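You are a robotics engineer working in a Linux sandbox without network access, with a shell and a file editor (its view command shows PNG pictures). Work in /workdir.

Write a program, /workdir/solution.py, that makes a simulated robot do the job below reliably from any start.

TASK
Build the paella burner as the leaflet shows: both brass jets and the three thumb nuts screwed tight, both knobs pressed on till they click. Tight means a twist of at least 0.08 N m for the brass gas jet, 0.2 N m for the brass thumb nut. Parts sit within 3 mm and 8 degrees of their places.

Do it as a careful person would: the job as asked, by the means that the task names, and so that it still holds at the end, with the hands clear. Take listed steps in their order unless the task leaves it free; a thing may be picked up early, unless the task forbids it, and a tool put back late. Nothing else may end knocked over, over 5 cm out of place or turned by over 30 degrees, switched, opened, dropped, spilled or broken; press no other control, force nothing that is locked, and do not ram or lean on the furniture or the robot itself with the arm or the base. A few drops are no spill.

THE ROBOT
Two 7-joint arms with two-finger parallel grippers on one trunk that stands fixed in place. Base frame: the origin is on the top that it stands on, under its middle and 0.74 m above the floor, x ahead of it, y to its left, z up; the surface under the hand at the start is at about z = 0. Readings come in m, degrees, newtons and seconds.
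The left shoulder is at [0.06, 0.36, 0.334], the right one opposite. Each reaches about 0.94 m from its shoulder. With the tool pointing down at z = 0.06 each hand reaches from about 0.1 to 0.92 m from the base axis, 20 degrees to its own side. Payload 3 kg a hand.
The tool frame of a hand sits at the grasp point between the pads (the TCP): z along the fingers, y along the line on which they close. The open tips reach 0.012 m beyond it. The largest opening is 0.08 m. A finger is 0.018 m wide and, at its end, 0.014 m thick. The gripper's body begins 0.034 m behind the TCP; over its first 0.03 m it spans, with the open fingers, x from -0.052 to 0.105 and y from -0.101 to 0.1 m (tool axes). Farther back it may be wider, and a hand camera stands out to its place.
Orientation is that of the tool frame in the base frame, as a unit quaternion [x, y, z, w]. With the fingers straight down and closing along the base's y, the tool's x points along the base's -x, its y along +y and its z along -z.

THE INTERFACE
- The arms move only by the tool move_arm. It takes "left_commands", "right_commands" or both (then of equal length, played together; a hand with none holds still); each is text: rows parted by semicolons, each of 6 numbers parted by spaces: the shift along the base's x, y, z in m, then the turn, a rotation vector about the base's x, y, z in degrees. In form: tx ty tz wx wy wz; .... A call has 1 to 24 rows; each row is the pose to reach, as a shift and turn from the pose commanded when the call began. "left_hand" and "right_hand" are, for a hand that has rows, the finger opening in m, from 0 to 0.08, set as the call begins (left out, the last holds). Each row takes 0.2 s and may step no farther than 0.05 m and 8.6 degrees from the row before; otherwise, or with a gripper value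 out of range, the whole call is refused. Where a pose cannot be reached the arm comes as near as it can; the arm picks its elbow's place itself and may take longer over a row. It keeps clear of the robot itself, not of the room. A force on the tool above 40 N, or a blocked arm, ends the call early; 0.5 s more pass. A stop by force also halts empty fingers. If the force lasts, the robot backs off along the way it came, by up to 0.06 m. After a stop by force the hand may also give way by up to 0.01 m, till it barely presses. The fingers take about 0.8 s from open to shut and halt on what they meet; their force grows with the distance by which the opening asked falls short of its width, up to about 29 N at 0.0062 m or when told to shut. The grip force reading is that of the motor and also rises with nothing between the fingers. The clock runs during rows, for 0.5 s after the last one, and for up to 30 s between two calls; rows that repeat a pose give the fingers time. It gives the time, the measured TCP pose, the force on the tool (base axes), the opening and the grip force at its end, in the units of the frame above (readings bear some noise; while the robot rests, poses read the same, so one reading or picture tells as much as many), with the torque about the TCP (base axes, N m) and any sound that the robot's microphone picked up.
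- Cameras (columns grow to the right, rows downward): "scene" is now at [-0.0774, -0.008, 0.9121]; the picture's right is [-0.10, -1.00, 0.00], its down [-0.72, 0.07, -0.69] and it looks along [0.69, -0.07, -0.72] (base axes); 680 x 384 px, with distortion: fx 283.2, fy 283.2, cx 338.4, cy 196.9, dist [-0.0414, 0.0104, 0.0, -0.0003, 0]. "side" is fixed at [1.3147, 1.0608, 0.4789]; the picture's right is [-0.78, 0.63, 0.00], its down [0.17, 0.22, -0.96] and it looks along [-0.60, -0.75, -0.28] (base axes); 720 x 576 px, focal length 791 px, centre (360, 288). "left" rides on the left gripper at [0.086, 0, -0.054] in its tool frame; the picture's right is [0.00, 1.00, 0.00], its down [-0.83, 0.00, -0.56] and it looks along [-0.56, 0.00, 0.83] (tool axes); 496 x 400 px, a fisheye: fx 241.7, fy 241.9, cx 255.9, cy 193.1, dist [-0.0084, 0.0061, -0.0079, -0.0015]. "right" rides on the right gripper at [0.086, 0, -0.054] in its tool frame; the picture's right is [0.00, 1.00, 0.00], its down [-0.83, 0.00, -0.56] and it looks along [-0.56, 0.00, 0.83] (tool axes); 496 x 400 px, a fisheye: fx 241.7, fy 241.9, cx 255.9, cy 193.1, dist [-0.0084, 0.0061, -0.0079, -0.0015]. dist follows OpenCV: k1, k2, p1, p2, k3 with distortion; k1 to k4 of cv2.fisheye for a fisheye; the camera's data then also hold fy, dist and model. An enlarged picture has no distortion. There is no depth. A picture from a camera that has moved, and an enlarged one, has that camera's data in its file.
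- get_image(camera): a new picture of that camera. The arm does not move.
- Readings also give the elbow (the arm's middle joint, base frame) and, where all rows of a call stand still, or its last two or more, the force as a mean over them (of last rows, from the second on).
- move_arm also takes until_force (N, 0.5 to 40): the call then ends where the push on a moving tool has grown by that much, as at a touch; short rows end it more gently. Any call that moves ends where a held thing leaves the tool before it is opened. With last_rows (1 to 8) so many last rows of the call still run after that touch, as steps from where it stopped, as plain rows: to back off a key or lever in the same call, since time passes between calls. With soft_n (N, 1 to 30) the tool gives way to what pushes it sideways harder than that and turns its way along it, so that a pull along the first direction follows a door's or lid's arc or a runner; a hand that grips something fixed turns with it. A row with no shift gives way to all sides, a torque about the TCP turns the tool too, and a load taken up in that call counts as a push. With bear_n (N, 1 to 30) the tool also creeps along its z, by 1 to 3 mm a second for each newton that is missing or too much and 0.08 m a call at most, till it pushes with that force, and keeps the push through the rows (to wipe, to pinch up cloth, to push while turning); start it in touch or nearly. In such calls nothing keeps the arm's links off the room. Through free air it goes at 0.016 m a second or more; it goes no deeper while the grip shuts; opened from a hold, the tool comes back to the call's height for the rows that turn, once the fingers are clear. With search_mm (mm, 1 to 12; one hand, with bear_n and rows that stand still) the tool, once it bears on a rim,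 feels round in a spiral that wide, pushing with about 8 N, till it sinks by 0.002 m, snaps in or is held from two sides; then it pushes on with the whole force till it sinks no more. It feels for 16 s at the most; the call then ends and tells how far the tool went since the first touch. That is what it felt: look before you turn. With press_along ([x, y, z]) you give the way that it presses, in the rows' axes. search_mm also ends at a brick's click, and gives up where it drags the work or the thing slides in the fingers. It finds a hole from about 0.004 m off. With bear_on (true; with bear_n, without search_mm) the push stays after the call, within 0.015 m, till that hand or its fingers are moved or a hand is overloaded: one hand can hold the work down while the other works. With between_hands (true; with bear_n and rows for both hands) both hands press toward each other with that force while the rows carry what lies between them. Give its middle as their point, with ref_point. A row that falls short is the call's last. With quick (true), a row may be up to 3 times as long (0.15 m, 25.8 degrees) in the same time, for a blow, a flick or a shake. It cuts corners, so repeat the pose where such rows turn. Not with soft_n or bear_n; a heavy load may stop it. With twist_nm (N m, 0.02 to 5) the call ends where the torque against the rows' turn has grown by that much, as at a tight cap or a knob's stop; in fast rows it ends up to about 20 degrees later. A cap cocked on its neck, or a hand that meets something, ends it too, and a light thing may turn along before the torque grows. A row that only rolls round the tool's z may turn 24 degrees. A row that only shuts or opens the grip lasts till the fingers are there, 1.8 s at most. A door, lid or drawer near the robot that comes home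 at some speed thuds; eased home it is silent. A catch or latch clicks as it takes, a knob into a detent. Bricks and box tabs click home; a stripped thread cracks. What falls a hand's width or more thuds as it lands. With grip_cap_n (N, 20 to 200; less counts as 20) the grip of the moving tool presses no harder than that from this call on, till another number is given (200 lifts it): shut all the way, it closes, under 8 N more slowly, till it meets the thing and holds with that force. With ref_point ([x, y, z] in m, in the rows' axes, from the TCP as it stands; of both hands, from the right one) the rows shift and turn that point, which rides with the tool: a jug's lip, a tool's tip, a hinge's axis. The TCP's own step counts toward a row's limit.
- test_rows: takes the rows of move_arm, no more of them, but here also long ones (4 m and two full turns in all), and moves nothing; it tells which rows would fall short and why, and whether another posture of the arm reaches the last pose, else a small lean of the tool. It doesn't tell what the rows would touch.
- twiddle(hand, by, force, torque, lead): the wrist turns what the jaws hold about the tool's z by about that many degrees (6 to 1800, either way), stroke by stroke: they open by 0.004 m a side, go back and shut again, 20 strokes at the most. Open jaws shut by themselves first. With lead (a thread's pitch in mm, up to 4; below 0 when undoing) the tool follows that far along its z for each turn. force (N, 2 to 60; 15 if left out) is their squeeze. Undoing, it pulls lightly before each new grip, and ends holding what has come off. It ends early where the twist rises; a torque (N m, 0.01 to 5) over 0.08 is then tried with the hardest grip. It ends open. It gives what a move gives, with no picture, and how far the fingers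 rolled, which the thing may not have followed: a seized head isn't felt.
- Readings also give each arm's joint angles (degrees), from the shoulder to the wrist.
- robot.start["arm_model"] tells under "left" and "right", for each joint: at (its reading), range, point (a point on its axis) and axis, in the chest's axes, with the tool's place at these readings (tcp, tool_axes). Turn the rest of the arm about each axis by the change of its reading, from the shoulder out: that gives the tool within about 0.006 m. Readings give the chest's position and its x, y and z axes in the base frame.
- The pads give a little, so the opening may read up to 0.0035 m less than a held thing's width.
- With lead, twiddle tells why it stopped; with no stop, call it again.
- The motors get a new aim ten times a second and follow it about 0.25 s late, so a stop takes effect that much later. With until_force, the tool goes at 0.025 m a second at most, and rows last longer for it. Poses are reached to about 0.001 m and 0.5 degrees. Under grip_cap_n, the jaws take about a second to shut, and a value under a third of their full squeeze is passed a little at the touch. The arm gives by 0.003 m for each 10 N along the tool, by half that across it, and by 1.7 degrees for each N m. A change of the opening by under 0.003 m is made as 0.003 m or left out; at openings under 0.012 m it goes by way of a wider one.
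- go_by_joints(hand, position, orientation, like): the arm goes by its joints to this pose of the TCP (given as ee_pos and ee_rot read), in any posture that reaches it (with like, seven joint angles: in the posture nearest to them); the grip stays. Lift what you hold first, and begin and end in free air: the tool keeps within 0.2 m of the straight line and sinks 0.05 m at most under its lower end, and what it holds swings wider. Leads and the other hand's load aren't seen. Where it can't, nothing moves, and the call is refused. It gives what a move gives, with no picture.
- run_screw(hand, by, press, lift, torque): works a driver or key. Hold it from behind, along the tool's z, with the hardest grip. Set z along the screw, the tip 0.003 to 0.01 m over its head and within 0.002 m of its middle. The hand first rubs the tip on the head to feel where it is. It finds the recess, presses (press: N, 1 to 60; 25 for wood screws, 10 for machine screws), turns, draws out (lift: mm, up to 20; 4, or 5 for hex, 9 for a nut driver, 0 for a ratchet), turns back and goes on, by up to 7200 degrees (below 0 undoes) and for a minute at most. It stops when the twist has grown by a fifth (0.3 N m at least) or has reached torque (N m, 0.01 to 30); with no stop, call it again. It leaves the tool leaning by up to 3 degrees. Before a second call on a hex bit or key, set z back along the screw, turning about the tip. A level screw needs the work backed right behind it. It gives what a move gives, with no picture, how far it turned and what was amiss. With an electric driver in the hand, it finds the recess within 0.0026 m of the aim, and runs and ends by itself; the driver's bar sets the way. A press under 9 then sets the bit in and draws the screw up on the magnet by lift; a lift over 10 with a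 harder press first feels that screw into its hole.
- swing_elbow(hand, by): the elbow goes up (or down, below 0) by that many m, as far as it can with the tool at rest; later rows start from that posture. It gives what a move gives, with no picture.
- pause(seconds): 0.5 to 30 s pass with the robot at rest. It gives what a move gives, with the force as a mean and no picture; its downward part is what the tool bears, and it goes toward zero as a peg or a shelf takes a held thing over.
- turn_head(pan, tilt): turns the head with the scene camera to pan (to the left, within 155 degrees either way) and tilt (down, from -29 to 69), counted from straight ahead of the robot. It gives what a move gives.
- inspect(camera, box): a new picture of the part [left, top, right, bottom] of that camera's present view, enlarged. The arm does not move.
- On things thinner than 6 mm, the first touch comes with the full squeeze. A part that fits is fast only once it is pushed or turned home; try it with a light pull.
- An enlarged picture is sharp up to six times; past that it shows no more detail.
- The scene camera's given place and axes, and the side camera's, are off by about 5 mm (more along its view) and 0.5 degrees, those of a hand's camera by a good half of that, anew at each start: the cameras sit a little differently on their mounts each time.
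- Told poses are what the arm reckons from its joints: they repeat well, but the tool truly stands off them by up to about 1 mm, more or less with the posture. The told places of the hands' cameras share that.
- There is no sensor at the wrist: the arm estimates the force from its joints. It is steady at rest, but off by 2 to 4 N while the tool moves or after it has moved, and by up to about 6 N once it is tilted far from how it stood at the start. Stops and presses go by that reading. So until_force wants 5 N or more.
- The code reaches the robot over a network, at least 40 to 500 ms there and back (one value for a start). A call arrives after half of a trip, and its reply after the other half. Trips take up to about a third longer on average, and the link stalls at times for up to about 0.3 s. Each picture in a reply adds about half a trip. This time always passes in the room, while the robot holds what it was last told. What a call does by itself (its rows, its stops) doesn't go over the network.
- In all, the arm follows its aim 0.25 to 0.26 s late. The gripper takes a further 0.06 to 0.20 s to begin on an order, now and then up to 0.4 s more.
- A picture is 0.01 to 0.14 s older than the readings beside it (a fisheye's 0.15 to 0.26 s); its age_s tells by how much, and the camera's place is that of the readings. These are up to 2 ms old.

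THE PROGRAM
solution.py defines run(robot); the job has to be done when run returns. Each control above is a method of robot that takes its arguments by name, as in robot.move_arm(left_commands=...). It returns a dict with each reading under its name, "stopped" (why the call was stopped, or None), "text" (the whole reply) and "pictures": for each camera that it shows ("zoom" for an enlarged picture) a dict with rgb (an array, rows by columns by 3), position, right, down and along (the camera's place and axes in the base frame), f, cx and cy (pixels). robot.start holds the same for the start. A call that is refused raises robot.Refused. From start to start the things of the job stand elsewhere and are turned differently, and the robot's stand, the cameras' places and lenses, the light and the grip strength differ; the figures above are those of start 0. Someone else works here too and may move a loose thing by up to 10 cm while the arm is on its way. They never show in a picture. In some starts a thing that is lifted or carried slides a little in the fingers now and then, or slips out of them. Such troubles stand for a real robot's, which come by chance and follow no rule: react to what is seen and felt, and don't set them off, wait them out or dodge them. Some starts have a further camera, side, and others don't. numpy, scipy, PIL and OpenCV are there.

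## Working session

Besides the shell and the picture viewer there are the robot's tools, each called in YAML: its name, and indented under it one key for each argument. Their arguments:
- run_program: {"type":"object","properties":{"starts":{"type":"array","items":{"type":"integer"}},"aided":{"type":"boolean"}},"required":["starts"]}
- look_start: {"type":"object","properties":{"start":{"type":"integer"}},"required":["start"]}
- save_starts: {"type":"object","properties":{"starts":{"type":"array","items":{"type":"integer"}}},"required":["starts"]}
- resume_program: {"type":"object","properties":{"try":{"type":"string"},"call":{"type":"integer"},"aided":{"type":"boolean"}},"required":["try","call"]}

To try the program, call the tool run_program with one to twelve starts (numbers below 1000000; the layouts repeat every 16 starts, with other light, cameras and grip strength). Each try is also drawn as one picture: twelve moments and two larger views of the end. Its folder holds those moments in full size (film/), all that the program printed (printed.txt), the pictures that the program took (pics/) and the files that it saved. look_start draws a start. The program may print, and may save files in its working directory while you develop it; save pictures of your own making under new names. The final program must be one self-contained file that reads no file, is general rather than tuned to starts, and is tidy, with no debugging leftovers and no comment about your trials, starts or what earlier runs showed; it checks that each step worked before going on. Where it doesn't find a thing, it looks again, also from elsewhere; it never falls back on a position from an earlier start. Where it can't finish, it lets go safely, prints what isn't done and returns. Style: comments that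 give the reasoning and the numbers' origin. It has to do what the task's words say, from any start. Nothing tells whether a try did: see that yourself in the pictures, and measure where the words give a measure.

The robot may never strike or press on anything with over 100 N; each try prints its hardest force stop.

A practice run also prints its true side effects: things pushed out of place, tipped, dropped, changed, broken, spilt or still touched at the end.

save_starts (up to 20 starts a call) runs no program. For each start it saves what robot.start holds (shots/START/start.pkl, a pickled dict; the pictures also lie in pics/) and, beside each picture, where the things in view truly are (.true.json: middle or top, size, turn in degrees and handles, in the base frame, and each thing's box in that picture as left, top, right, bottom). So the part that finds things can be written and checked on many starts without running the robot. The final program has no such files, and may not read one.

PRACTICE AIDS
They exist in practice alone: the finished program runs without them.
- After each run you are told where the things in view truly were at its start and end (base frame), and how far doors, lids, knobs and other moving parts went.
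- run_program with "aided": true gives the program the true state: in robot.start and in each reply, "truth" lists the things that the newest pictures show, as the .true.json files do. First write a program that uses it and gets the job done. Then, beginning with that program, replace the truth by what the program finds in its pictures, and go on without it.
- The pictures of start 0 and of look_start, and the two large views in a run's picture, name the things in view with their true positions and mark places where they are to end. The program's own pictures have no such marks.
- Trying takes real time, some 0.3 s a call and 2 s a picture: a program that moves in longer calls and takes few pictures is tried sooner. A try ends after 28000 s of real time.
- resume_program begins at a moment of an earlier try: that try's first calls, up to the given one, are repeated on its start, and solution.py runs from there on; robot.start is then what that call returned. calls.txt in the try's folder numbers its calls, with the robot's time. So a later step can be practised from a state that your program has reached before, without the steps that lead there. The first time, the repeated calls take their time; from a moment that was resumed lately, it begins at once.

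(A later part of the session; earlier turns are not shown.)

```bash
cd /workdir; cat src/b_vision.py; cat src/c_arm.py
```

```text
# --------------------------------------------------------------------------------------- seeing

def gripper_shape(opening):
    """What the fingers and the palm hide from the hand's own camera."""
    fingers = [loft([oblong(9.5, 8, -10, (0, side * (opening / 2 + 7.5), 0)),
                     oblong(10, 9, 9, (0, side * (opening / 2 + 8.5), 0)),
                     oblong(13, 15, 37, (0, side * (opening / 2 + 14.5), 0))]) for side in (-1, 1)]
    return Shape(fingers + [block(27, 105, 35, 80)])


class View:
    """An enlarged picture from a hand's camera, with the hand's pose at that moment."""

    def __init__(self, picture, hand, mount, opening):
        self.rgb, self.hand, self.mount = picture['rgb'], hand, mount
        self.f = picture['f']
        self.centre = np.array([picture['cx'], picture['cy']]) - 0.5
        self.size = np.array(self.rgb.shape[1::-1])
        self.gripper = (gripper_shape(opening), hand)
        # The square root evens out the grain, and lifts edges that lie in the shade.
        self.levels = [cv2.GaussianBlur(16 * np.sqrt(self.rgb.astype(np.float32) + 4), (0, 0), 0.8)]
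        for _ in range(4):
            self.levels.append(cv2.pyrDown(self.levels[-1]))
        self.floors = [max(1.5, 2.5 * np.median(norm(np.diff(level, axis=1), axis=2)) / 3 ** 0.5)
                       for level in self.levels]
        self.nearness = functools.cache(self.nearness)

    @property
    def camera(self):
        return self.hand @ self.mount

    def project(self, points):
        """Pixels and depths."""
        camera = self.camera
        local = (points - camera[:3, 3]) @ camera[:3, :3]
        return local[..., :2] / np.maximum(local[..., 2:], 1) * self.f + self.centre, local[..., 2]

    def shows(self, points, margin=4):
        pixels, depths = self.project(points)
        return ((pixels > margin) & (pixels < self.size - 1 - margin)).all(-1) & (depths > 20)

    def scale(self, point):
        """Pixels per mm at that point."""
        return self.f / max(self.project(point)[1], 20)

    def hidden(self, points, bodies):
        """Which points lie more than a mm behind one of these (shape, pose)."""
        pixels, depths = self.project(points)
        result = np.zeros(len(points), bool)
        for shape, pose in bodies if len(points) else ():
            corners, ranges = self.project(apply(pose, shape.corners))
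            faces = shape.faces[shape.facing(apply(inv(pose), self.camera[:3, 3])) > 0]
            low, high, near = corners[faces].min(1), corners[faces].max(1), ranges[faces].min(1)
            keep = ((near > 5) & (near < depths.max()) & (high > pixels.min(0)).all(1)
                    & (low < pixels.max(0)).all(1))
            faces, low, high = faces[keep], low[keep], high[keep]
            u, v = pixels[:, :1], pixels[:, 1:]
            i, j = np.nonzero((u >= low[:, 0]) & (u <= high[:, 0])
                              & (v >= low[:, 1]) & (v <= high[:, 1]))
            arms = corners[faces[j]] - pixels[i, None]
            a, b = arms[:, [1, 2, 0]], arms[:, [2, 0, 1]]
            shares = a[..., 0] * b[..., 1] - a[..., 1] * b[..., 0]
            shares /= shares.sum(1, keepdims=True) + 1e-12
            covered = (shares / ranges[faces[j]]).sum(1) * (depths[i] - 1.2) > 1
            result[i[(shares >= 0).all(1) & covered]] = True
        return result

    def outline(self, shape, pose, others=(), spacing=4.0):
        """Points on the shape's visible contours and creases, and their normals in the picture."""
        corners = apply(pose, shape.corners)
        pixels, depths = self.project(corners)
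        first, second = (shape.facing(apply(inv(pose), self.camera[:3, 3])) > 0)[shape.sides].T
        edges = shape.edges[(first != second) | (shape.sharp & first & second)]
        ends = pixels[edges]
        edges = edges[(depths[edges] > 20).all(1) & (ends.max(1) > 0).all(1)
                      & (ends.min(1) < self.size).all(1)]
        runs = pixels[edges[:, 1]] - pixels[edges[:, 0]]
        lengths = norm(runs, axis=1)
        marks = np.r_[0, np.cumsum(lengths)]
        along = np.arange(spacing / 2, marks[-1], spacing)
        k = np.searchsorted(marks, along) - 1
        share = ((along - marks[k]) / lengths[k])[:, None]
        points = corners[edges[k, 0]] * (1 - share) + corners[edges[k, 1]] * share
        normals = runs[k, ::-1] * (-1, 1) / lengths[k, None]
        keep = self.shows(points)
        keep[keep] = ~self.hidden(points[keep], [(shape, pose), self.gripper, *others])
        return points[keep], normals[keep]

    def edges_near(self, pixels, normals, reach):
        """Offset along each normal to the likeliest edge within reach pixels, and its strength."""
        level = int(np.clip(np.ceil(np.log2(reach / 7)), 0, 4))
        pixels, reach = pixels / 2 ** level, reach / 2 ** level
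        steps = np.arange(-reach - 1.5, reach + 1.51, 0.5)
        profile = 0
        for aside in (-1.5, 0, 1.5):
            line = pixels + aside * normals[:, ::-1] * (-1, 1)
            where = (line[:, None] + steps[:, None] * normals[:, None]).astype(np.float32)
            profile = profile + cv2.remap(self.levels[level], where, None, cv2.INTER_CUBIC,
                                          borderMode=cv2.BORDER_REPLICATE) / 3
        slope = norm(profile[:, 2:] - profile[:, :-2], axis=2) / 3 ** 0.5
        before, here, after, steps = slope[:, :-2], slope[:, 1:-1], slope[:, 2:], steps[2:-2]
        peaks = (here >= before) & (here > after) & (here > self.floors[level])
        merit = peaks * np.sqrt(here) * np.exp(-0.5 * (steps / (0.6 * reach)) ** 2)
        best = np.arange(len(pixels)), merit.argmax(1)
        a, b, c = before[best], here[best], after[best]
        offsets = steps[best[1]] + 0.25 * (a - c) / np.minimum(a - 2 * b + c, -1e-6)
        return offsets * 2 ** level, b * peaks[best]

    def nearness(self, level):
        """For eight directions, how near each pixel is to an edge that faces that way."""
        image = self.levels[level]
        dx, dy = (cv2.Sobel(image, cv2.CV_32F, *order) for order in ((1, 0), (0, 1)))
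        floor = 8 * self.floors[level]                      # Sobel's kernel sums to 8
        edges = cv2.Canny(dx.astype(np.int16), dy.astype(np.int16), floor, 1.6 * floor,
                          L2gradient=True) > 0
        facing = np.degrees(np.arctan2((2 * dx * dy).sum(2), (dx * dx - dy * dy).sum(2)))
        gaps = [cv2.distanceTransform(np.uint8(~(edges & (abs(wrap(facing - 45 * k)) < 45))),
                                      cv2.DIST_L2, 3) for k in range(8)]
        return np.exp(-0.5 * (np.minimum(gaps, 20) / 1.8) ** 2)

    def colours(self):
        """Masks of the kit's colours, with the light table taken for grey."""
        image = cv2.GaussianBlur(self.rgb.astype(np.float32), (0, 0), 1) + 6
        light = image.sum(2) >= np.percentile(image.sum(2), 60)
        r, g, b = np.moveaxis(image / np.median(image[light], axis=0), 2, 0)
        red, blue = r > 1.35 * g, b > 1.45 * r
        brass = ~red & (np.minimum(r, g) > 1.25 * b)
        steel = ~(red | blue | brass)
        glare = (self.rgb.max(2) > 235) & (g > 1.2)         # bleaches a face of any colour
        return {'red': red | glare, 'blue': blue, 'brass': brass | glare, 'steel': steel,
                'dark': ~(red | brass) & (g < 0.62)}

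    def surface(self, shape, pose, count):
        """Points spread evenly over what the camera sees of the shape."""
        seen = np.maximum(shape.facing(apply(inv(pose), self.camera[:3, 3])), 0)
        faces = np.searchsorted(np.cumsum(seen), (np.arange(count) + 0.5) / count * seen.sum())
        return apply(pose, shape.centres[faces])

    def read(self, image, points, *layer, level=0):
        """The values of an image at these points; 0 outside it."""
        pixels = self.project(points)[0]
        inside = ((pixels >= 0) & (pixels <= self.size - 1)).all(-1)
        limit = np.array(image.shape[:-3:-1]) - 1
        u, v = np.moveaxis(np.clip(pixels / 2 ** level + 0.5, 0, limit).astype(int), -1, 0)
        return image[(*layer, v, u)] * inside

    def colour_share(self, shape, pose, colour, others=()):
        points = self.surface(shape, pose, 60)
        points = points[self.shows(points) & ~self.hidden(points, [self.gripper, *others])]
        return self.read(self.colours[colour], points).mean() if len(points) else 0.0

    def match(self, shape, pose, shifts, step, others=(), colour=None):
        """For each shift of the pose, the share of its outline that lies near fitting edges."""
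        scale = self.scale(apply(pose, shape.middle))
        level = int(np.clip(np.round(np.log2(step * scale / 3)), 0, 4))
        points, normals = self.outline(shape, pose, others, max(3, shape.radius * scale / 20))
        scores = np.zeros(len(shifts))
        if len(points) < 8:
            return scores
        ways = np.round(np.degrees(np.arctan2(normals[:, 1], normals[:, 0])) / 22.5).astype(int) % 8
        alive = np.arange(len(shifts))
        if colour:
            surface = self.surface(shape, pose, 6) + shifts[:, None]
            alive = alive[self.read(self.colours[colour], surface).mean(1) >= 0.5]
        # A few points weed out nine shifts in ten, and the rest are scored in full.
        for count in (20, 160):
            some = np.unique(np.linspace(0, len(points) - 1, count).astype(int))
            alive = alive[np.argsort(-scores[alive])[:None if count == 20 else len(shifts) // 10 + 50]]
            scores[:] = 0
            scores[alive] = self.read(self.nearness(level), points[some] + shifts[alive, None],
                                      ways[some], level=level).mean(1)
        return scores


def levers(gradients, points, axes):
    """How residuals change with shifts along these axes and turns about them."""
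    spin = np.radians(np.cross(points - axes[:3, 3], gradients))
    return np.c_[gradients @ axes[:3, :3], spin @ axes[:3, :3]]


def nudged(pose, change, axes):
    """The pose after a shift along these axes and a turn about them."""
    return axes @ frame(change[:3], 0, change[3:6]) @ inv(axes) @ pose


def fit(shape, pose, views, spread, reaches, others=(), axes=None, mount_spread=(1e-6,) * 6):
    """Pulls the shape's outline onto the edges in the views.

    spread tells how far the pose may be off: three shifts and three turns along axes, which are
    upright at the shape's origin if not given. Edges are sought within each of reaches (mm) in
    turn. With mount_spread, the camera's mount is corrected as well, in place. Returns the pose
    and the share of the outline that then lies on an edge, or None for it if too little shows.
    """
    axes = frame(pose[:3, 3]) if axes is None else axes
    stiffness = 1 / np.r_[spread, mount_spread, shape.slack] ** 2
    total = np.zeros(13)
    quality = None
    for reach in reaches:
        rows, offsets, weights, widths, tolerances = [], [], [], [], []
        for view in views:
            points, normals = view.outline(shape, pose, others, 3 if shape.radius < 30 else 5)
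            if len(points) < 10:
                continue
            pixels, depths = view.project(points)
            scale = view.f / np.median(depths)
            width = max(reach * scale, 2.5)
            offset, strength = view.edges_near(pixels, normals, width)
            slant = (normals * (pixels - view.centre)).sum(1)
            gradients = np.c_[normals * view.f, -slant] / depths[:, None] @ view.camera[:3, :3].T
            swell = (apply(inv(pose), points) * (1, 1, 0)) @ pose[:3, :3].T
            rows.append(np.c_[levers(gradients, points, axes), -levers(gradients, points, view.camera),
                              (gradients * swell).sum(1)])
            offsets.append(offset)
            # Neighbouring points err alike, so each counts as good to 2 pixels or 0.4 mm only.
            weights.append(strength / (strength + 4) / max(2, 0.4 * scale) ** 2)
            widths.append(np.full(len(points), 0.3 * width))
            tolerances.append(np.full(len(points), max(1, 0.3 * scale)))
        if not rows:
            return pose, None
        rows, offsets, weights, widths, tolerances = map(
            np.concatenate, (rows, offsets, weights, widths, tolerances))
        change = np.zeros(13)
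        for softness in (3, 2, 1.5, 1, 1, 1):
            trust = weights / (1 + ((offsets - rows @ change) / (softness * widths)) ** 2) ** 2
            change = np.linalg.solve(rows.T @ (rows * trust[:, None]) + np.diag(stiffness),
                                     rows.T @ (trust * offsets) - stiffness * total)
        total[:12] += change[:12]
        pose = nudged(pose, change, axes)
        if max(mount_spread) > 1e-6:
            views[0].mount[:] = views[0].mount @ frame(change[6:9], 0, change[9:12])
        quality = ((weights > 0) & (abs(offsets - rows @ change) < tolerances)).mean()
    return pose, quality


def best_fit(shape, starts, views, spread, reaches, others=(), axes=None):
    """The best of the fits from these starts, which are tried till one is beyond doubt."""
    best = starts[0], 0
    for start in starts:
        pose, quality = fit(shape, start, views, spread, reaches, others, axes)
        best = max(best, (pose, quality or 0), key=lambda result: result[1])
        if best[1] > 0.8:
            break
    return best


# --------------------------------------------------------------------------------------- an arm

class Snag(Exception):
    """A step went wrong; it is begun anew from what can be seen."""


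# The hand's outline as boxes (x from, x to, |y| from, |y| to, lowest z), which are open upward
# as the hand comes from above. A finger's |y| counts from its pad.
FINGER_BOXES = np.array([(-9, 9, 0, 14, -12), (-11, 11, 0, 27, 9)], float)
PALM_BOXES = np.array([(-26, 26, 0, 103, 35), (-33, 33, 0, 103, 52), (0, 54, 0, 18, 45),
                       (-107, 0, 0, 18, 49)], float)


def clearance(hand, grasp, cloud):
    """The least gap between the cloud and a hand that opens and shuts for this grasp."""
    shut, wide = grasp.width, grasp.wide
    points = apply(inv(hand), cloud)
    # What lies lower than the fingertips, or inside the part between them, is never in the way.
    x, y, z = points[(points[:, 2] > -14) & (norm(points[:, :2], axis=1) > shut / 2)].T
    boxes = np.r_[FINGER_BOXES + (0, 0, shut / 2, wide / 2, 0), PALM_BOXES].T[..., None]
    gaps = (np.maximum(boxes[0] - x, x - boxes[1]), np.maximum(boxes[2] - abs(y), abs(y) - boxes[3]),
            boxes[4] - z)
    return np.sqrt((np.maximum(gaps, 0) ** 2).sum(0).min(initial=1e4))


class Arm:
    def __init__(self, robot, side):
        self.robot, self.side = robot, side
        self.sign = 1 if side == 'left' else -1
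        self.shoulder = np.array([60, 360 * self.sign])
        # Out of the other hand's way, but not so near the shoulder that the elbow has to swing out.
        self.home = frame((620, 520 * self.sign, 260), -45 * self.sign)
        self.heard, self.asked, self.calibrated = '', None, False
        self.note(robot.start)
        self.aim = self.pose            # where the present command makes the hand settle
        self.lens = robot.start['pictures'][side]
        self.told_mount = inv(self.pose) @ self.camera_in(self.lens)
        self.mount = self.told_mount.copy()

    @staticmethod
    def camera_in(picture):
        camera = frame(1000 * np.array(picture['position']))
        axes = np.c_[picture['right'], picture['down'], picture['along']]
        camera[:3, :3] = Rotation.from_matrix(axes).as_matrix()
        return camera

    def note(self, reply):
        self.pose = frame(1000 * np.array(reply[self.side + '_ee_pos']))
        self.pose[:3, :3] = Rotation.from_quat(reply[self.side + '_ee_rot']).as_matrix() * (-1, 1, -1)
        self.opening = 1000 * reply[self.side + '_grip_width']
        self.joints = reply[self.side + '_joint angles']
        self.heard += ''.join(line for line in reply['text'].splitlines() if line.startswith('heard'))

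    def call(self, name, **arguments):
        try:
            reply = getattr(self.robot, name)(**arguments)
        except self.robot.Refused as refusal:
            raise Snag(f'{name} was refused: {refusal}') from None
        if self.side + '_ee_pos' in reply:
            self.note(reply)
        return reply

    def wrist(self, hand):
        """The wrist's distance and bearing from the shoulder, and the last joint's angle."""
        out = apply(hand, np.array((0, 0, 210)))[:2] - self.shoulder
        bearing = np.degrees(np.arctan2(out[1], out[0]))
        return norm(out), bearing, wrap(self.sign * (yaw_of(hand) - bearing) + 45) - 45

    def ease(self, hand):
        """How far the pose lies within the arm's limits, in mm or degrees; below 0 it is outside."""
        distance, _, roll = self.wrist(hand)
        # With the fingers down the arm reaches 800 mm; its last joint runs from -209 to 119.
        return min((785 - distance) / 3, distance - 250, roll + 205, 115 - roll)

    def swing(self, start, goal):
        """The turn from one pose to the other, the way round that the last joint allows."""
        (_, b0, r0), (_, b1, r1) = self.wrist(start), self.wrist(goal)
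        return b1 - b0 + self.sign * (r1 - r0)

    def lift_elbow(self):
        """The elbow creeps sideways from move to move. With the upper arm forward it can be undone."""
        if self.joints[1] > 10 and abs(self.joints[2]) > 15:
            self.call('swing_elbow', hand=self.side, by=0.3)
            self.aim = self.pose

    def play(self, poses, opening=None, **options):
        """Runs through the poses. Returns why the robot stopped early, or None."""
        if opening not in (None, self.asked):
            options[self.side + '_hand'], self.asked = opening / 1000, opening
        for first in range(0, len(poses), 22):
            chunk, start = poses[first:first + 22], self.aim
            rows = [np.r_[(pose - start)[:3, 3] / 1000, rotvec(pose @ inv(start))] for pose in chunk]
            options[self.side + '_commands'] = '; '.join(
                ' '.join(f'{value:.5f}' for value in row) for row in rows)
            stopped = self.call('move_arm', **options)['stopped']
            self.aim = self.pose if stopped else chunk[-1]
            if stopped:
                self.asked = None if self.asked else self.asked     # it may have halted the fingers
                return stopped
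        return None

    def line(self, goal, step):
        """The poses of a straight move. A row may turn by 8.6 degrees, or roll by 24."""
        start, swing = self.aim, self.swing(self.aim, goal)
        shift, lean = (goal - start)[:3, 3], lean_of(goal) - lean_of(start)
        rolls = norm(shift) < 2 and norm(lean) < 0.5
        count = max(norm(shift) / step, (abs(swing) + norm(lean)) / (20 if rolls else 8), 1)
        return [frame(start[:3, 3] + s * shift, yaw_of(start) + s * swing, lean_of(start) + s * lean)
                for s in np.linspace(0, 1, int(np.ceil(count)) + 1)[1:]]

    def move(self, goal, step=45, settle=False, opening=None, guard=None):
        """A move through free air; guard is the force (N) at which it gives up."""
        # The arm follows 0.25 s late and a picture is as old again: three more rows cover both.
        poses = self.line(goal, step) + [goal] * (3 if settle else 0)
        stopped = self.play(poses, opening, **({'until_force': guard} if guard else {}))
        if stopped:
            raise Snag(f'the {self.side} hand was stopped: {stopped}')
        miss = (self.pose - goal)[:3, 3]
        if norm(miss) > 8:
            raise Snag(f'the {self.side} hand fell short by {norm(miss):.0f} mm')
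        if settle:
            # Friction scatters the resting place by 0.3 mm, so only a part of the miss is bias.
            self.aim = nudged(goal, 0.3 * np.r_[miss, rotvec(self.pose @ inv(goal))], frame(goal[:3, 3]))

    def feel(self, goal, force, step=1.5):
        """Moves slowly toward the goal, till the force has grown by that much. True at a touch."""
        start = self.aim
        if not self.play(self.line(goal, step), until_force=force):
            return False
        # After such a stop the command stays on its line, as far along it as the hand got.
        way = (goal - start)[:3, 3] / norm((goal - start)[:3, 3])
        self.aim = frame(way * (way @ (self.pose - start)[:3, 3])) @ start
        return True

    def grip(self, opening):
        self.play([self.aim], opening)

    def look(self, point, radius):
        """An enlarged picture of what lies within radius of the point."""
        local = apply(inv(self.pose @ self.mount), point)
        across = np.linalg.svd(local[None])[2][1:]
        rays = local + np.array([polar(radius, a)[:2] for a in range(0, 360, 30)]) @ across
        off_axis = np.arctan2(norm(rays[:, :2], axis=1), rays[:, 2])
        pixels = (rays[:, :2] * (self.lens['f'] * off_axis / norm(rays[:, :2], axis=1))[:, None]
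                  + (self.lens['cx'], self.lens['cy']))
        size = np.array(self.lens['rgb'].shape[1::-1]) - 1
        low = np.clip(pixels.min(0), 0, size - 40)
        high = np.clip(pixels.max(0), low + 40, size)
        picture = self.call('inspect', camera=self.side,
                            box=[int(v) for v in (*low, *high)])['pictures']['zoom']
        # The picture's axes are given more finely than the hand's own reading.
        hand = self.camera_in(picture) @ inv(self.told_mount)
        hand[:3, 3] = self.pose[:3, 3]
        return View(picture, hand, self.mount, self.opening)
```

```bash
cd /workdir; sed -n 1,340p src/d_job.py
```

```text
# -------------------------------------------------------------------------------------- the job

TALLEST = 101       # the top of a mounted pan rest
TRAY = 4            # the height of a tray's floor
HOVER = 35          # from this far above its grasp the hand sees a part well and touches nothing
# The share of an outline that lies on edges is 0.7 or more for a thing in plain view, and up to
# 0.55 for a look-alike. Where the thing is known to be, less will do.
SURE, GOOD = 0.62, 0.42
# Views down on these spots cover the table between the leaflet and the front edge.
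STATIONS = [(x, y) for y in (0, -200, 200, -420, 420) for x in (450, 630)]
# The leaflet stands on an easel whose foot ends before x = 335 and which leans back by 30 degrees.
EASEL = np.array([(335 - 0.58 * z, y, z) for z in range(0, 270, 10) for y in range(-450, 400, 10)])


@dataclass(eq=False)
class Part:
    kind: Kind
    pose: np.ndarray            # on the table; in the hand's or the base's frame if held or built
    view: View = None           # the last view from above that showed it
    quality: float = 1

    @property
    def middle(self):
        return apply(self.pose, self.kind.shape.middle)

    @property
    def cloud(self):
        return apply(self.pose, self.kind.shape.cloud)


@dataclass
class Plan:
    merit: float
    arm: Arm
    part: Part
    grasp: Grasp
    target: np.ndarray          # in the base's frame
    seat: int = None            # None where the part is only set down on the way
    fastened: bool = False
    doubted: bool = False       # a look for it on its seat has failed once

    @property
    def gripped(self):
        """Whether the shut fingers stand as far apart as they should; the pads give by 3.5 mm."""
        return max(self.grasp.width - 4, 0.5) < self.arm.opening < self.grasp.width + 2.5


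def best_of(plans):
    return max(filter(None, plans), key=lambda plan: plan.merit, default=None)


def misfit(kind, pose, goal):
    """How far the feet and the top are from where they belong."""
    points = np.array([*kind.feet, (0, 0, 2 * kind.shape.middle[2])])
    return norm(apply(pose, points) - apply(goal, points), axis=1).max()


class Job:
    def __init__(self, robot):
        self.arms = [Arm(robot, 'right'), Arm(robot, 'left')]
        self.base = None
        self.loose, self.built = [], {}         # built is keyed by (kind, seat)
        self.held = None                        # the plan under way, once its part is in the hand
        self.placed = None                      # the same, once the part was left on its seat
        self.hints = []                         # where parts went missing
        self.trays = []                         # outlines of floor that is known to be flat
        self.snags = 0                          # since the last part went in

    # ------------------------------------------------------------------------- what is where

    def bodies(self, but=None):
        """(shape, pose) of everything that stands on the table."""
        poses = [(part, self.base @ part.pose) for part in self.built.values()]
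        poses += [(part, part.pose) for part in self.loose]
        return [(BASE_SHAPE, self.base)] + [(part.kind.rough or part.kind.shape, pose)
                                            for part, pose in poses if part is not but]

    def cloud(self, near, radius, but=None):
        points = np.concatenate([EASEL] + [apply(pose, shape.cloud)
                                           for shape, pose in self.bodies(but)])
        return points[norm(points[:, :2] - near[:2], axis=1) < radius]

    def open_seats(self, kind):
        return [seat for seat in range(len(kind.seats)) if (kind, seat) not in self.built]

    def missing(self, kind):
        return len(self.open_seats(kind)) - sum(part.kind is kind for part in self.loose)

    @property
    def due(self):
        """The kinds that are still to go in."""
        return [kind for kind in KINDS if self.open_seats(kind)]

    def holds(self, arm):
        return self.held is not None and self.held.arm is arm

    def nearer_arm(self, spot):
        return min(self.arms, key=lambda arm: norm(arm.shoulder - spot[:2]))

    # ------------------------------------------------------------------------- getting about

    def rise(self, arm):
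        """Lifts the hand straight up till it and its load are above everything; gives that height."""
        hang = max(12, -self.held.part.cloud[:, 2].min()) if self.holds(arm) else 12
        height = TALLEST + 17 + hang
        if arm.aim[2, 3] < height - 2:
            arm.move(raised(arm.aim, height - arm.aim[2, 3]), step=25)
        return height

    def park(self, arm):
        if norm((arm.aim - arm.home)[:3, 3]) > 10:
            self.rise(arm)
            arm.move(arm.home)

    def travel(self, arm, goal, opening=None):
        """Up, across and down to the goal, with the other hand out of the way."""
        self.park(self.arms[arm is self.arms[0]])
        if norm((goal - arm.aim)[:2, 3]) > 5 or abs(arm.swing(arm.aim, goal)) > 5:
            drop = self.rise(arm) - goal[2, 3]
            arm.lift_elbow()
            if drop < 2:
                arm.move(goal, settle=True, opening=opening)
                return
            arm.move(raised(goal, drop), opening=opening)
        if goal[2, 3] < arm.aim[2, 3]:
            arm.move(goal, step=5, settle=True, opening=opening, guard=12)
        else:
            arm.move(goal, step=15, settle=True, opening=opening)

    def overlook(self, arm, spot, height, radius, aside=45):
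        """A view from above; aside turns the hand from the middle of its last joint's range."""
        out = np.array(spot[:2]) - arm.shoulder
        at = arm.shoulder + out * min(1, 740 / norm(out))
        yaw = np.degrees(np.arctan2(out[1], out[0])) + arm.sign * (aside - 45)
        self.travel(arm, frame((*at, height), yaw), opening=80)
        return arm.look(np.array((*spot[:2], 15)), radius)

    # ------------------------------------------------------------------------ finding things

    @staticmethod
    def candidates(view, shape, colour, stances, spot, radius, step):
        """The poses around the spot that match the view best, each with a place of its own."""
        shifts = np.mgrid[-radius:radius:step, -radius:radius:step, :1].reshape(3, -1).T
        found = []
        for stance in stances:
            pose = frame((*spot[:2], 0)) @ stance
            scores = view.match(shape, pose, shifts, step, colour=colour)
            for _ in range(6):
                best = scores.argmax()
                found.append((scores[best], frame(shifts[best]) @ pose))
                scores[norm(shifts - shifts[best], axis=1) < 12] = 0
        chosen = []
        for score, pose in sorted(found, key=lambda item: -item[0]):
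            if score > 0.35 and len(chosen) < 10 and not any(
                    norm((pose - other)[:3, 3]) < 8 and norm(rotvec(pose @ inv(other))) < 20
                    for other in chosen):
                chosen.append(pose)
        return chosen

    def find_base(self):
        """Looks where the base was last, or in the middle of the table, and then all over."""
        stances = [frame(yaw=yaw) for yaw in range(0, 360, 5)]
        for spot in [(520, 0) if self.base is None else self.base[:2, 3]] + STATIONS:
            arm = min(self.arms, key=lambda arm: (self.holds(arm), norm(arm.shoulder - spot)))
            view = self.overlook(arm, spot, 320, 260)
            starts = [] if self.base is None else [frame((*self.base[:2, 3], 0), yaw_of(self.base))]
            for pose in starts + self.candidates(view, BASE_SHAPE, 'blue', stances, spot, 150, 5)[:3]:
                load = [(part.kind.shape, pose @ part.pose) for part in self.built.values()]
                pose, quality = fit(BASE_SHAPE, pose, [view], (5, 5, 3, 0.5, 0.5, 3), (8, 5, 3, 2, 1), load)
                if (quality or 0) > SURE:
                    self.base = frame((*pose[:2, 3], 0), yaw_of(pose))
                    return
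        raise Snag('the base was not found')

    def calibrate(self, arm):
        """Finds how the camera really sits on the hand, from views of the base all round."""
        views = [self.overlook(arm, self.base[:2, 3], height, radius, aside)
                 for height, radius, aside in ((250, 190, 105), (140, 130, 35), (250, 190, -35),
                                               (140, 130, -105))]
        base, quality = fit(BASE_SHAPE, self.base, views, (5, 5, 0.01, 0.01, 0.01, 2),
                            (8, 5, 3, 2, 1.2, 0.8, 0.8), mount_spread=(3, 3, 3, 0.5, 0.5, 0.5))
        if (quality or 0) < SURE:
            arm.mount[:] = arm.told_mount
            raise Snag(f'the {arm.side} camera could not be calibrated')
        self.base, arm.calibrated = base, True

    def measure_loose(self, kind, pose, views, reach, but=None):
        """Fits a part that stands by itself; None if too little shows, False if it is not there."""
        others = self.bodies(but)
        spread = np.array((3, 3, 2, 0.5, 0.5, 1e-6 if kind.round else 3))
        pose, quality = fit(kind.rough or kind.shape, pose, views, spread, (reach, reach * 0.6), others)
        if quality is not None:
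            pose, quality = fit(kind.shape, pose, views, spread, (1.5, 1, 0.7), others)
        if quality is None:
            return None
        colour = views[-1].colour_share(kind.shape, pose, kind.colour, others)
        return Part(kind, pose, views[-1], quality) if quality > GOOD and colour > 0.4 else False

    def vacant(self, shape, pose):
        """Whether the shape stands clear of all that is known."""
        known = cKDTree(self.cloud(pose[:3, 3], 250))
        return (known.query(apply(pose, shape.cloud))[0] < 2.5).mean() < 0.1

    def detect(self, kind, view, spot, radius):
        """Adds the parts of this kind that the view shows and that are not yet known."""
        shape = kind.rough or kind.shape
        step = 5 if kind.shape.radius > 60 else 10
        yaws = [0] if kind.round or kind.key else range(0, 360, step)
        stances = [frame((0, 0, TRAY), yaw_of(self.base) + yaw) for yaw in yaws]
        found = []
        for pose in self.candidates(view, shape, kind.colour, stances, spot, radius, 2.5):
            if not self.vacant(shape, pose):
                continue
            if kind.key:
                pose = fit(shape, pose, [view], (3, 3, 2, 0.5, 0.5, 1e-6), (4, 2), self.bodies())[0]
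                pose = max((pose @ frame(yaw=yaw) for yaw in range(0, 360, 3)), key=lambda p: view.match(
                    kind.key, p, np.zeros((1, 3)), 1.5, [(shape, p)])[0])
            found.append(self.measure_loose(kind, pose, [view], 3))
        for part in sorted(filter(None, found), key=lambda part: -part.quality):
            if part.quality > SURE and self.missing(kind) and self.vacant(shape, part.pose):
                self.loose.append(part)

    def forget(self, part):
        self.loose.remove(part)
        self.hints.append(part.middle[:2])

    def survey(self, arm, spot, height, radius, aside=45):
        """Looks down on the spot: checks the known parts there, and seeks the missing ones."""
        view = self.overlook(arm, spot, height, radius, aside)
        for part in list(self.loose):
            if view.shows(part.middle, margin=20):
                seen = self.measure_loose(part.kind, part.pose, [view], 3, but=part)
                if seen:
                    part.pose, part.view = seen.pose, view
                elif seen is False:
                    self.forget(part)
        # Large parts first: they hide and mimic the small ones.
        for kind in sorted(KINDS, key=lambda kind: -kind.shape.radius):
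            if self.missing(kind):
                self.detect(kind, view, spot, radius * 1.2)

    def find_parts(self):
        """Looks where parts went missing, then all over the table, and again from the other side."""
        for spots in (self.hints[::-1], STATIONS):
            for aside in (45, -90):
                for spot in spots:
                    if any(map(self.missing, KINDS)):
                        self.survey(self.nearer_arm(spot), spot, 220, 150, aside)
        if not any(map(self.missing, KINDS)):
            self.hints = []
        if not self.trays:
            # A tray is convex, so it is flat all over the hull of the parts that lie on it.
            sides = [[part.cloud[:, :2] for part in self.loose
                      if sign * apply(inv(self.base), part.middle)[1] > 0] for sign in (-1, 1)]
            self.trays = [ConvexHull(np.concatenate(side)) for side in sides if side]

    # ------------------------------------------------------------------------------ planning

    def rate(self, arm, part, pose):
        """For each grasp on the part at this pose, the hand's least margin to things and limits."""
        kind = part.kind
        watch = apply(pose, kind.shape.middle)
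        cloud = self.cloud(watch, 130 + kind.shape.radius, part)
        merits = []
        for grasp in kind.grasps:
            hand = pose @ grasp.pose
            merit = min(arm.ease(hand), 7)
            if merit > 0:
                merit = min(merit, clearance(hand, grasp, cloud) - 1)
            if merit > 0:
                # It counts for half where something tall stands between the camera and the part.
                eye = (raised(hand, HOVER) @ arm.mount)[:3, 3]
                way = (watch - eye) / norm(watch - eye)
                ahead = cloud[(cloud - watch) @ way < -20]
                blind = norm(np.cross(ahead - eye, way), axis=1).min(initial=99) < 8
                merit *= (1 - abs(arm.wrist(hand)[2]) / 2000) / (2 if blind else 1)
            merits.append(merit)
        return np.array(merits)

    def pair(self, arm, part, goal, seat=None):
        """The best way for the arm to take the part to the goal, a pose on the table."""
        kind = part.kind
        if self.held:
            taking = np.array([7.0 * (self.holds(arm) and grasp is self.held.grasp)
                               for grasp in kind.grasps])
        else:
            taking = self.rate(arm, part, part.pose)
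        if seat is not None:
            taking *= [grasp.firm for grasp in kind.grasps]
        if taking.max() <= 0:
            return None
        placing = self.rate(arm, part, goal)
        if kind.screws and seat is not None:
            # The hand needs room to turn it by 60 degrees from there.
            placing = np.min([np.roll(placing, k) for k in range(7)], axis=0)
        i, j = np.indices((len(taking), len(placing)))
        same = 10 * (i - j) % kind.symmetry == 0 if kind.round else i == j
        least = np.minimum(taking[i], placing[j])
        merits = same * (least > 0) * (least + (taking[i] + placing[j]) / 20)
        if not kind.round:
            merits *= 1 - i // 2 / 20           # the first pair of grasps is the best balanced
        i, j = np.unravel_index(merits.argmax(), merits.shape)
        if merits[i, j] <= 0:
            return None
        target = inv(self.base) @ goal @ kind.grasps[j].pose @ inv(kind.grasps[i].pose)
        # All else being equal, the hand on the part's own side does it.
        return Plan(merits[i, j] * (1.15 if arm is self.nearer_arm(part.middle) else 1), arm, part,
                    kind.grasps[i], target, seat)

    def direct_plan(self, parts):
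        """The best way to bring one of these parts to the first seat that any of them can reach."""
        kind = parts[0].kind
        for seat in self.open_seats(kind):
            plan = best_of(self.pair(arm, part, self.base @ kind.seats[seat], seat)
                           for part in parts for arm in self.arms)
            if plan:
                return plan
        return None

    def berths(self, part):
        """Free poses for the part, spread over the trays, the roomiest first."""
        kind, found, chosen = part.kind, [], []
        around = cKDTree(self.cloud(self.base[:2, 3], 900, part)[:, :2])
        for tray in self.trays:
            (x0, y0), (x1, y1) = tray.min_bound, tray.max_bound
            grid = np.mgrid[x0:x1:10, y0:y1:10].reshape(2, -1).T
            for yaw in range(0, 360, 360 if kind.round else 45):
                pose = frame(yaw=yaw_of(self.base) + yaw) @ frame(kind.shape.middle * (-1, -1, 0))
                points = apply(pose, kind.shape.cloud)[:, :2]
                points = points[np.unique(np.round(points / 6), axis=0, return_index=True)[1]]
                normals, offsets = tray.equations[:, :2], tray.equations[:, 2]
                # The hull ends at the parts, some way inside the rim: 6 mm more is still flat.
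                spots = grid[(grid @ normals.T + (points @ normals.T).max(0) + offsets).max(1) < 6]
                rooms = around.query(spots[:, None] + points)[0].min(1)
                found += [(room, yaw, spot, pose) for room, spot in zip(rooms, spots) if room > 8]
        for _, yaw, spot, pose in sorted(found, key=lambda berth: -berth[0]):
            if all(yaw != other or norm(spot - there) > 60 for other, there in chosen):
                chosen.append((yaw, spot))
```

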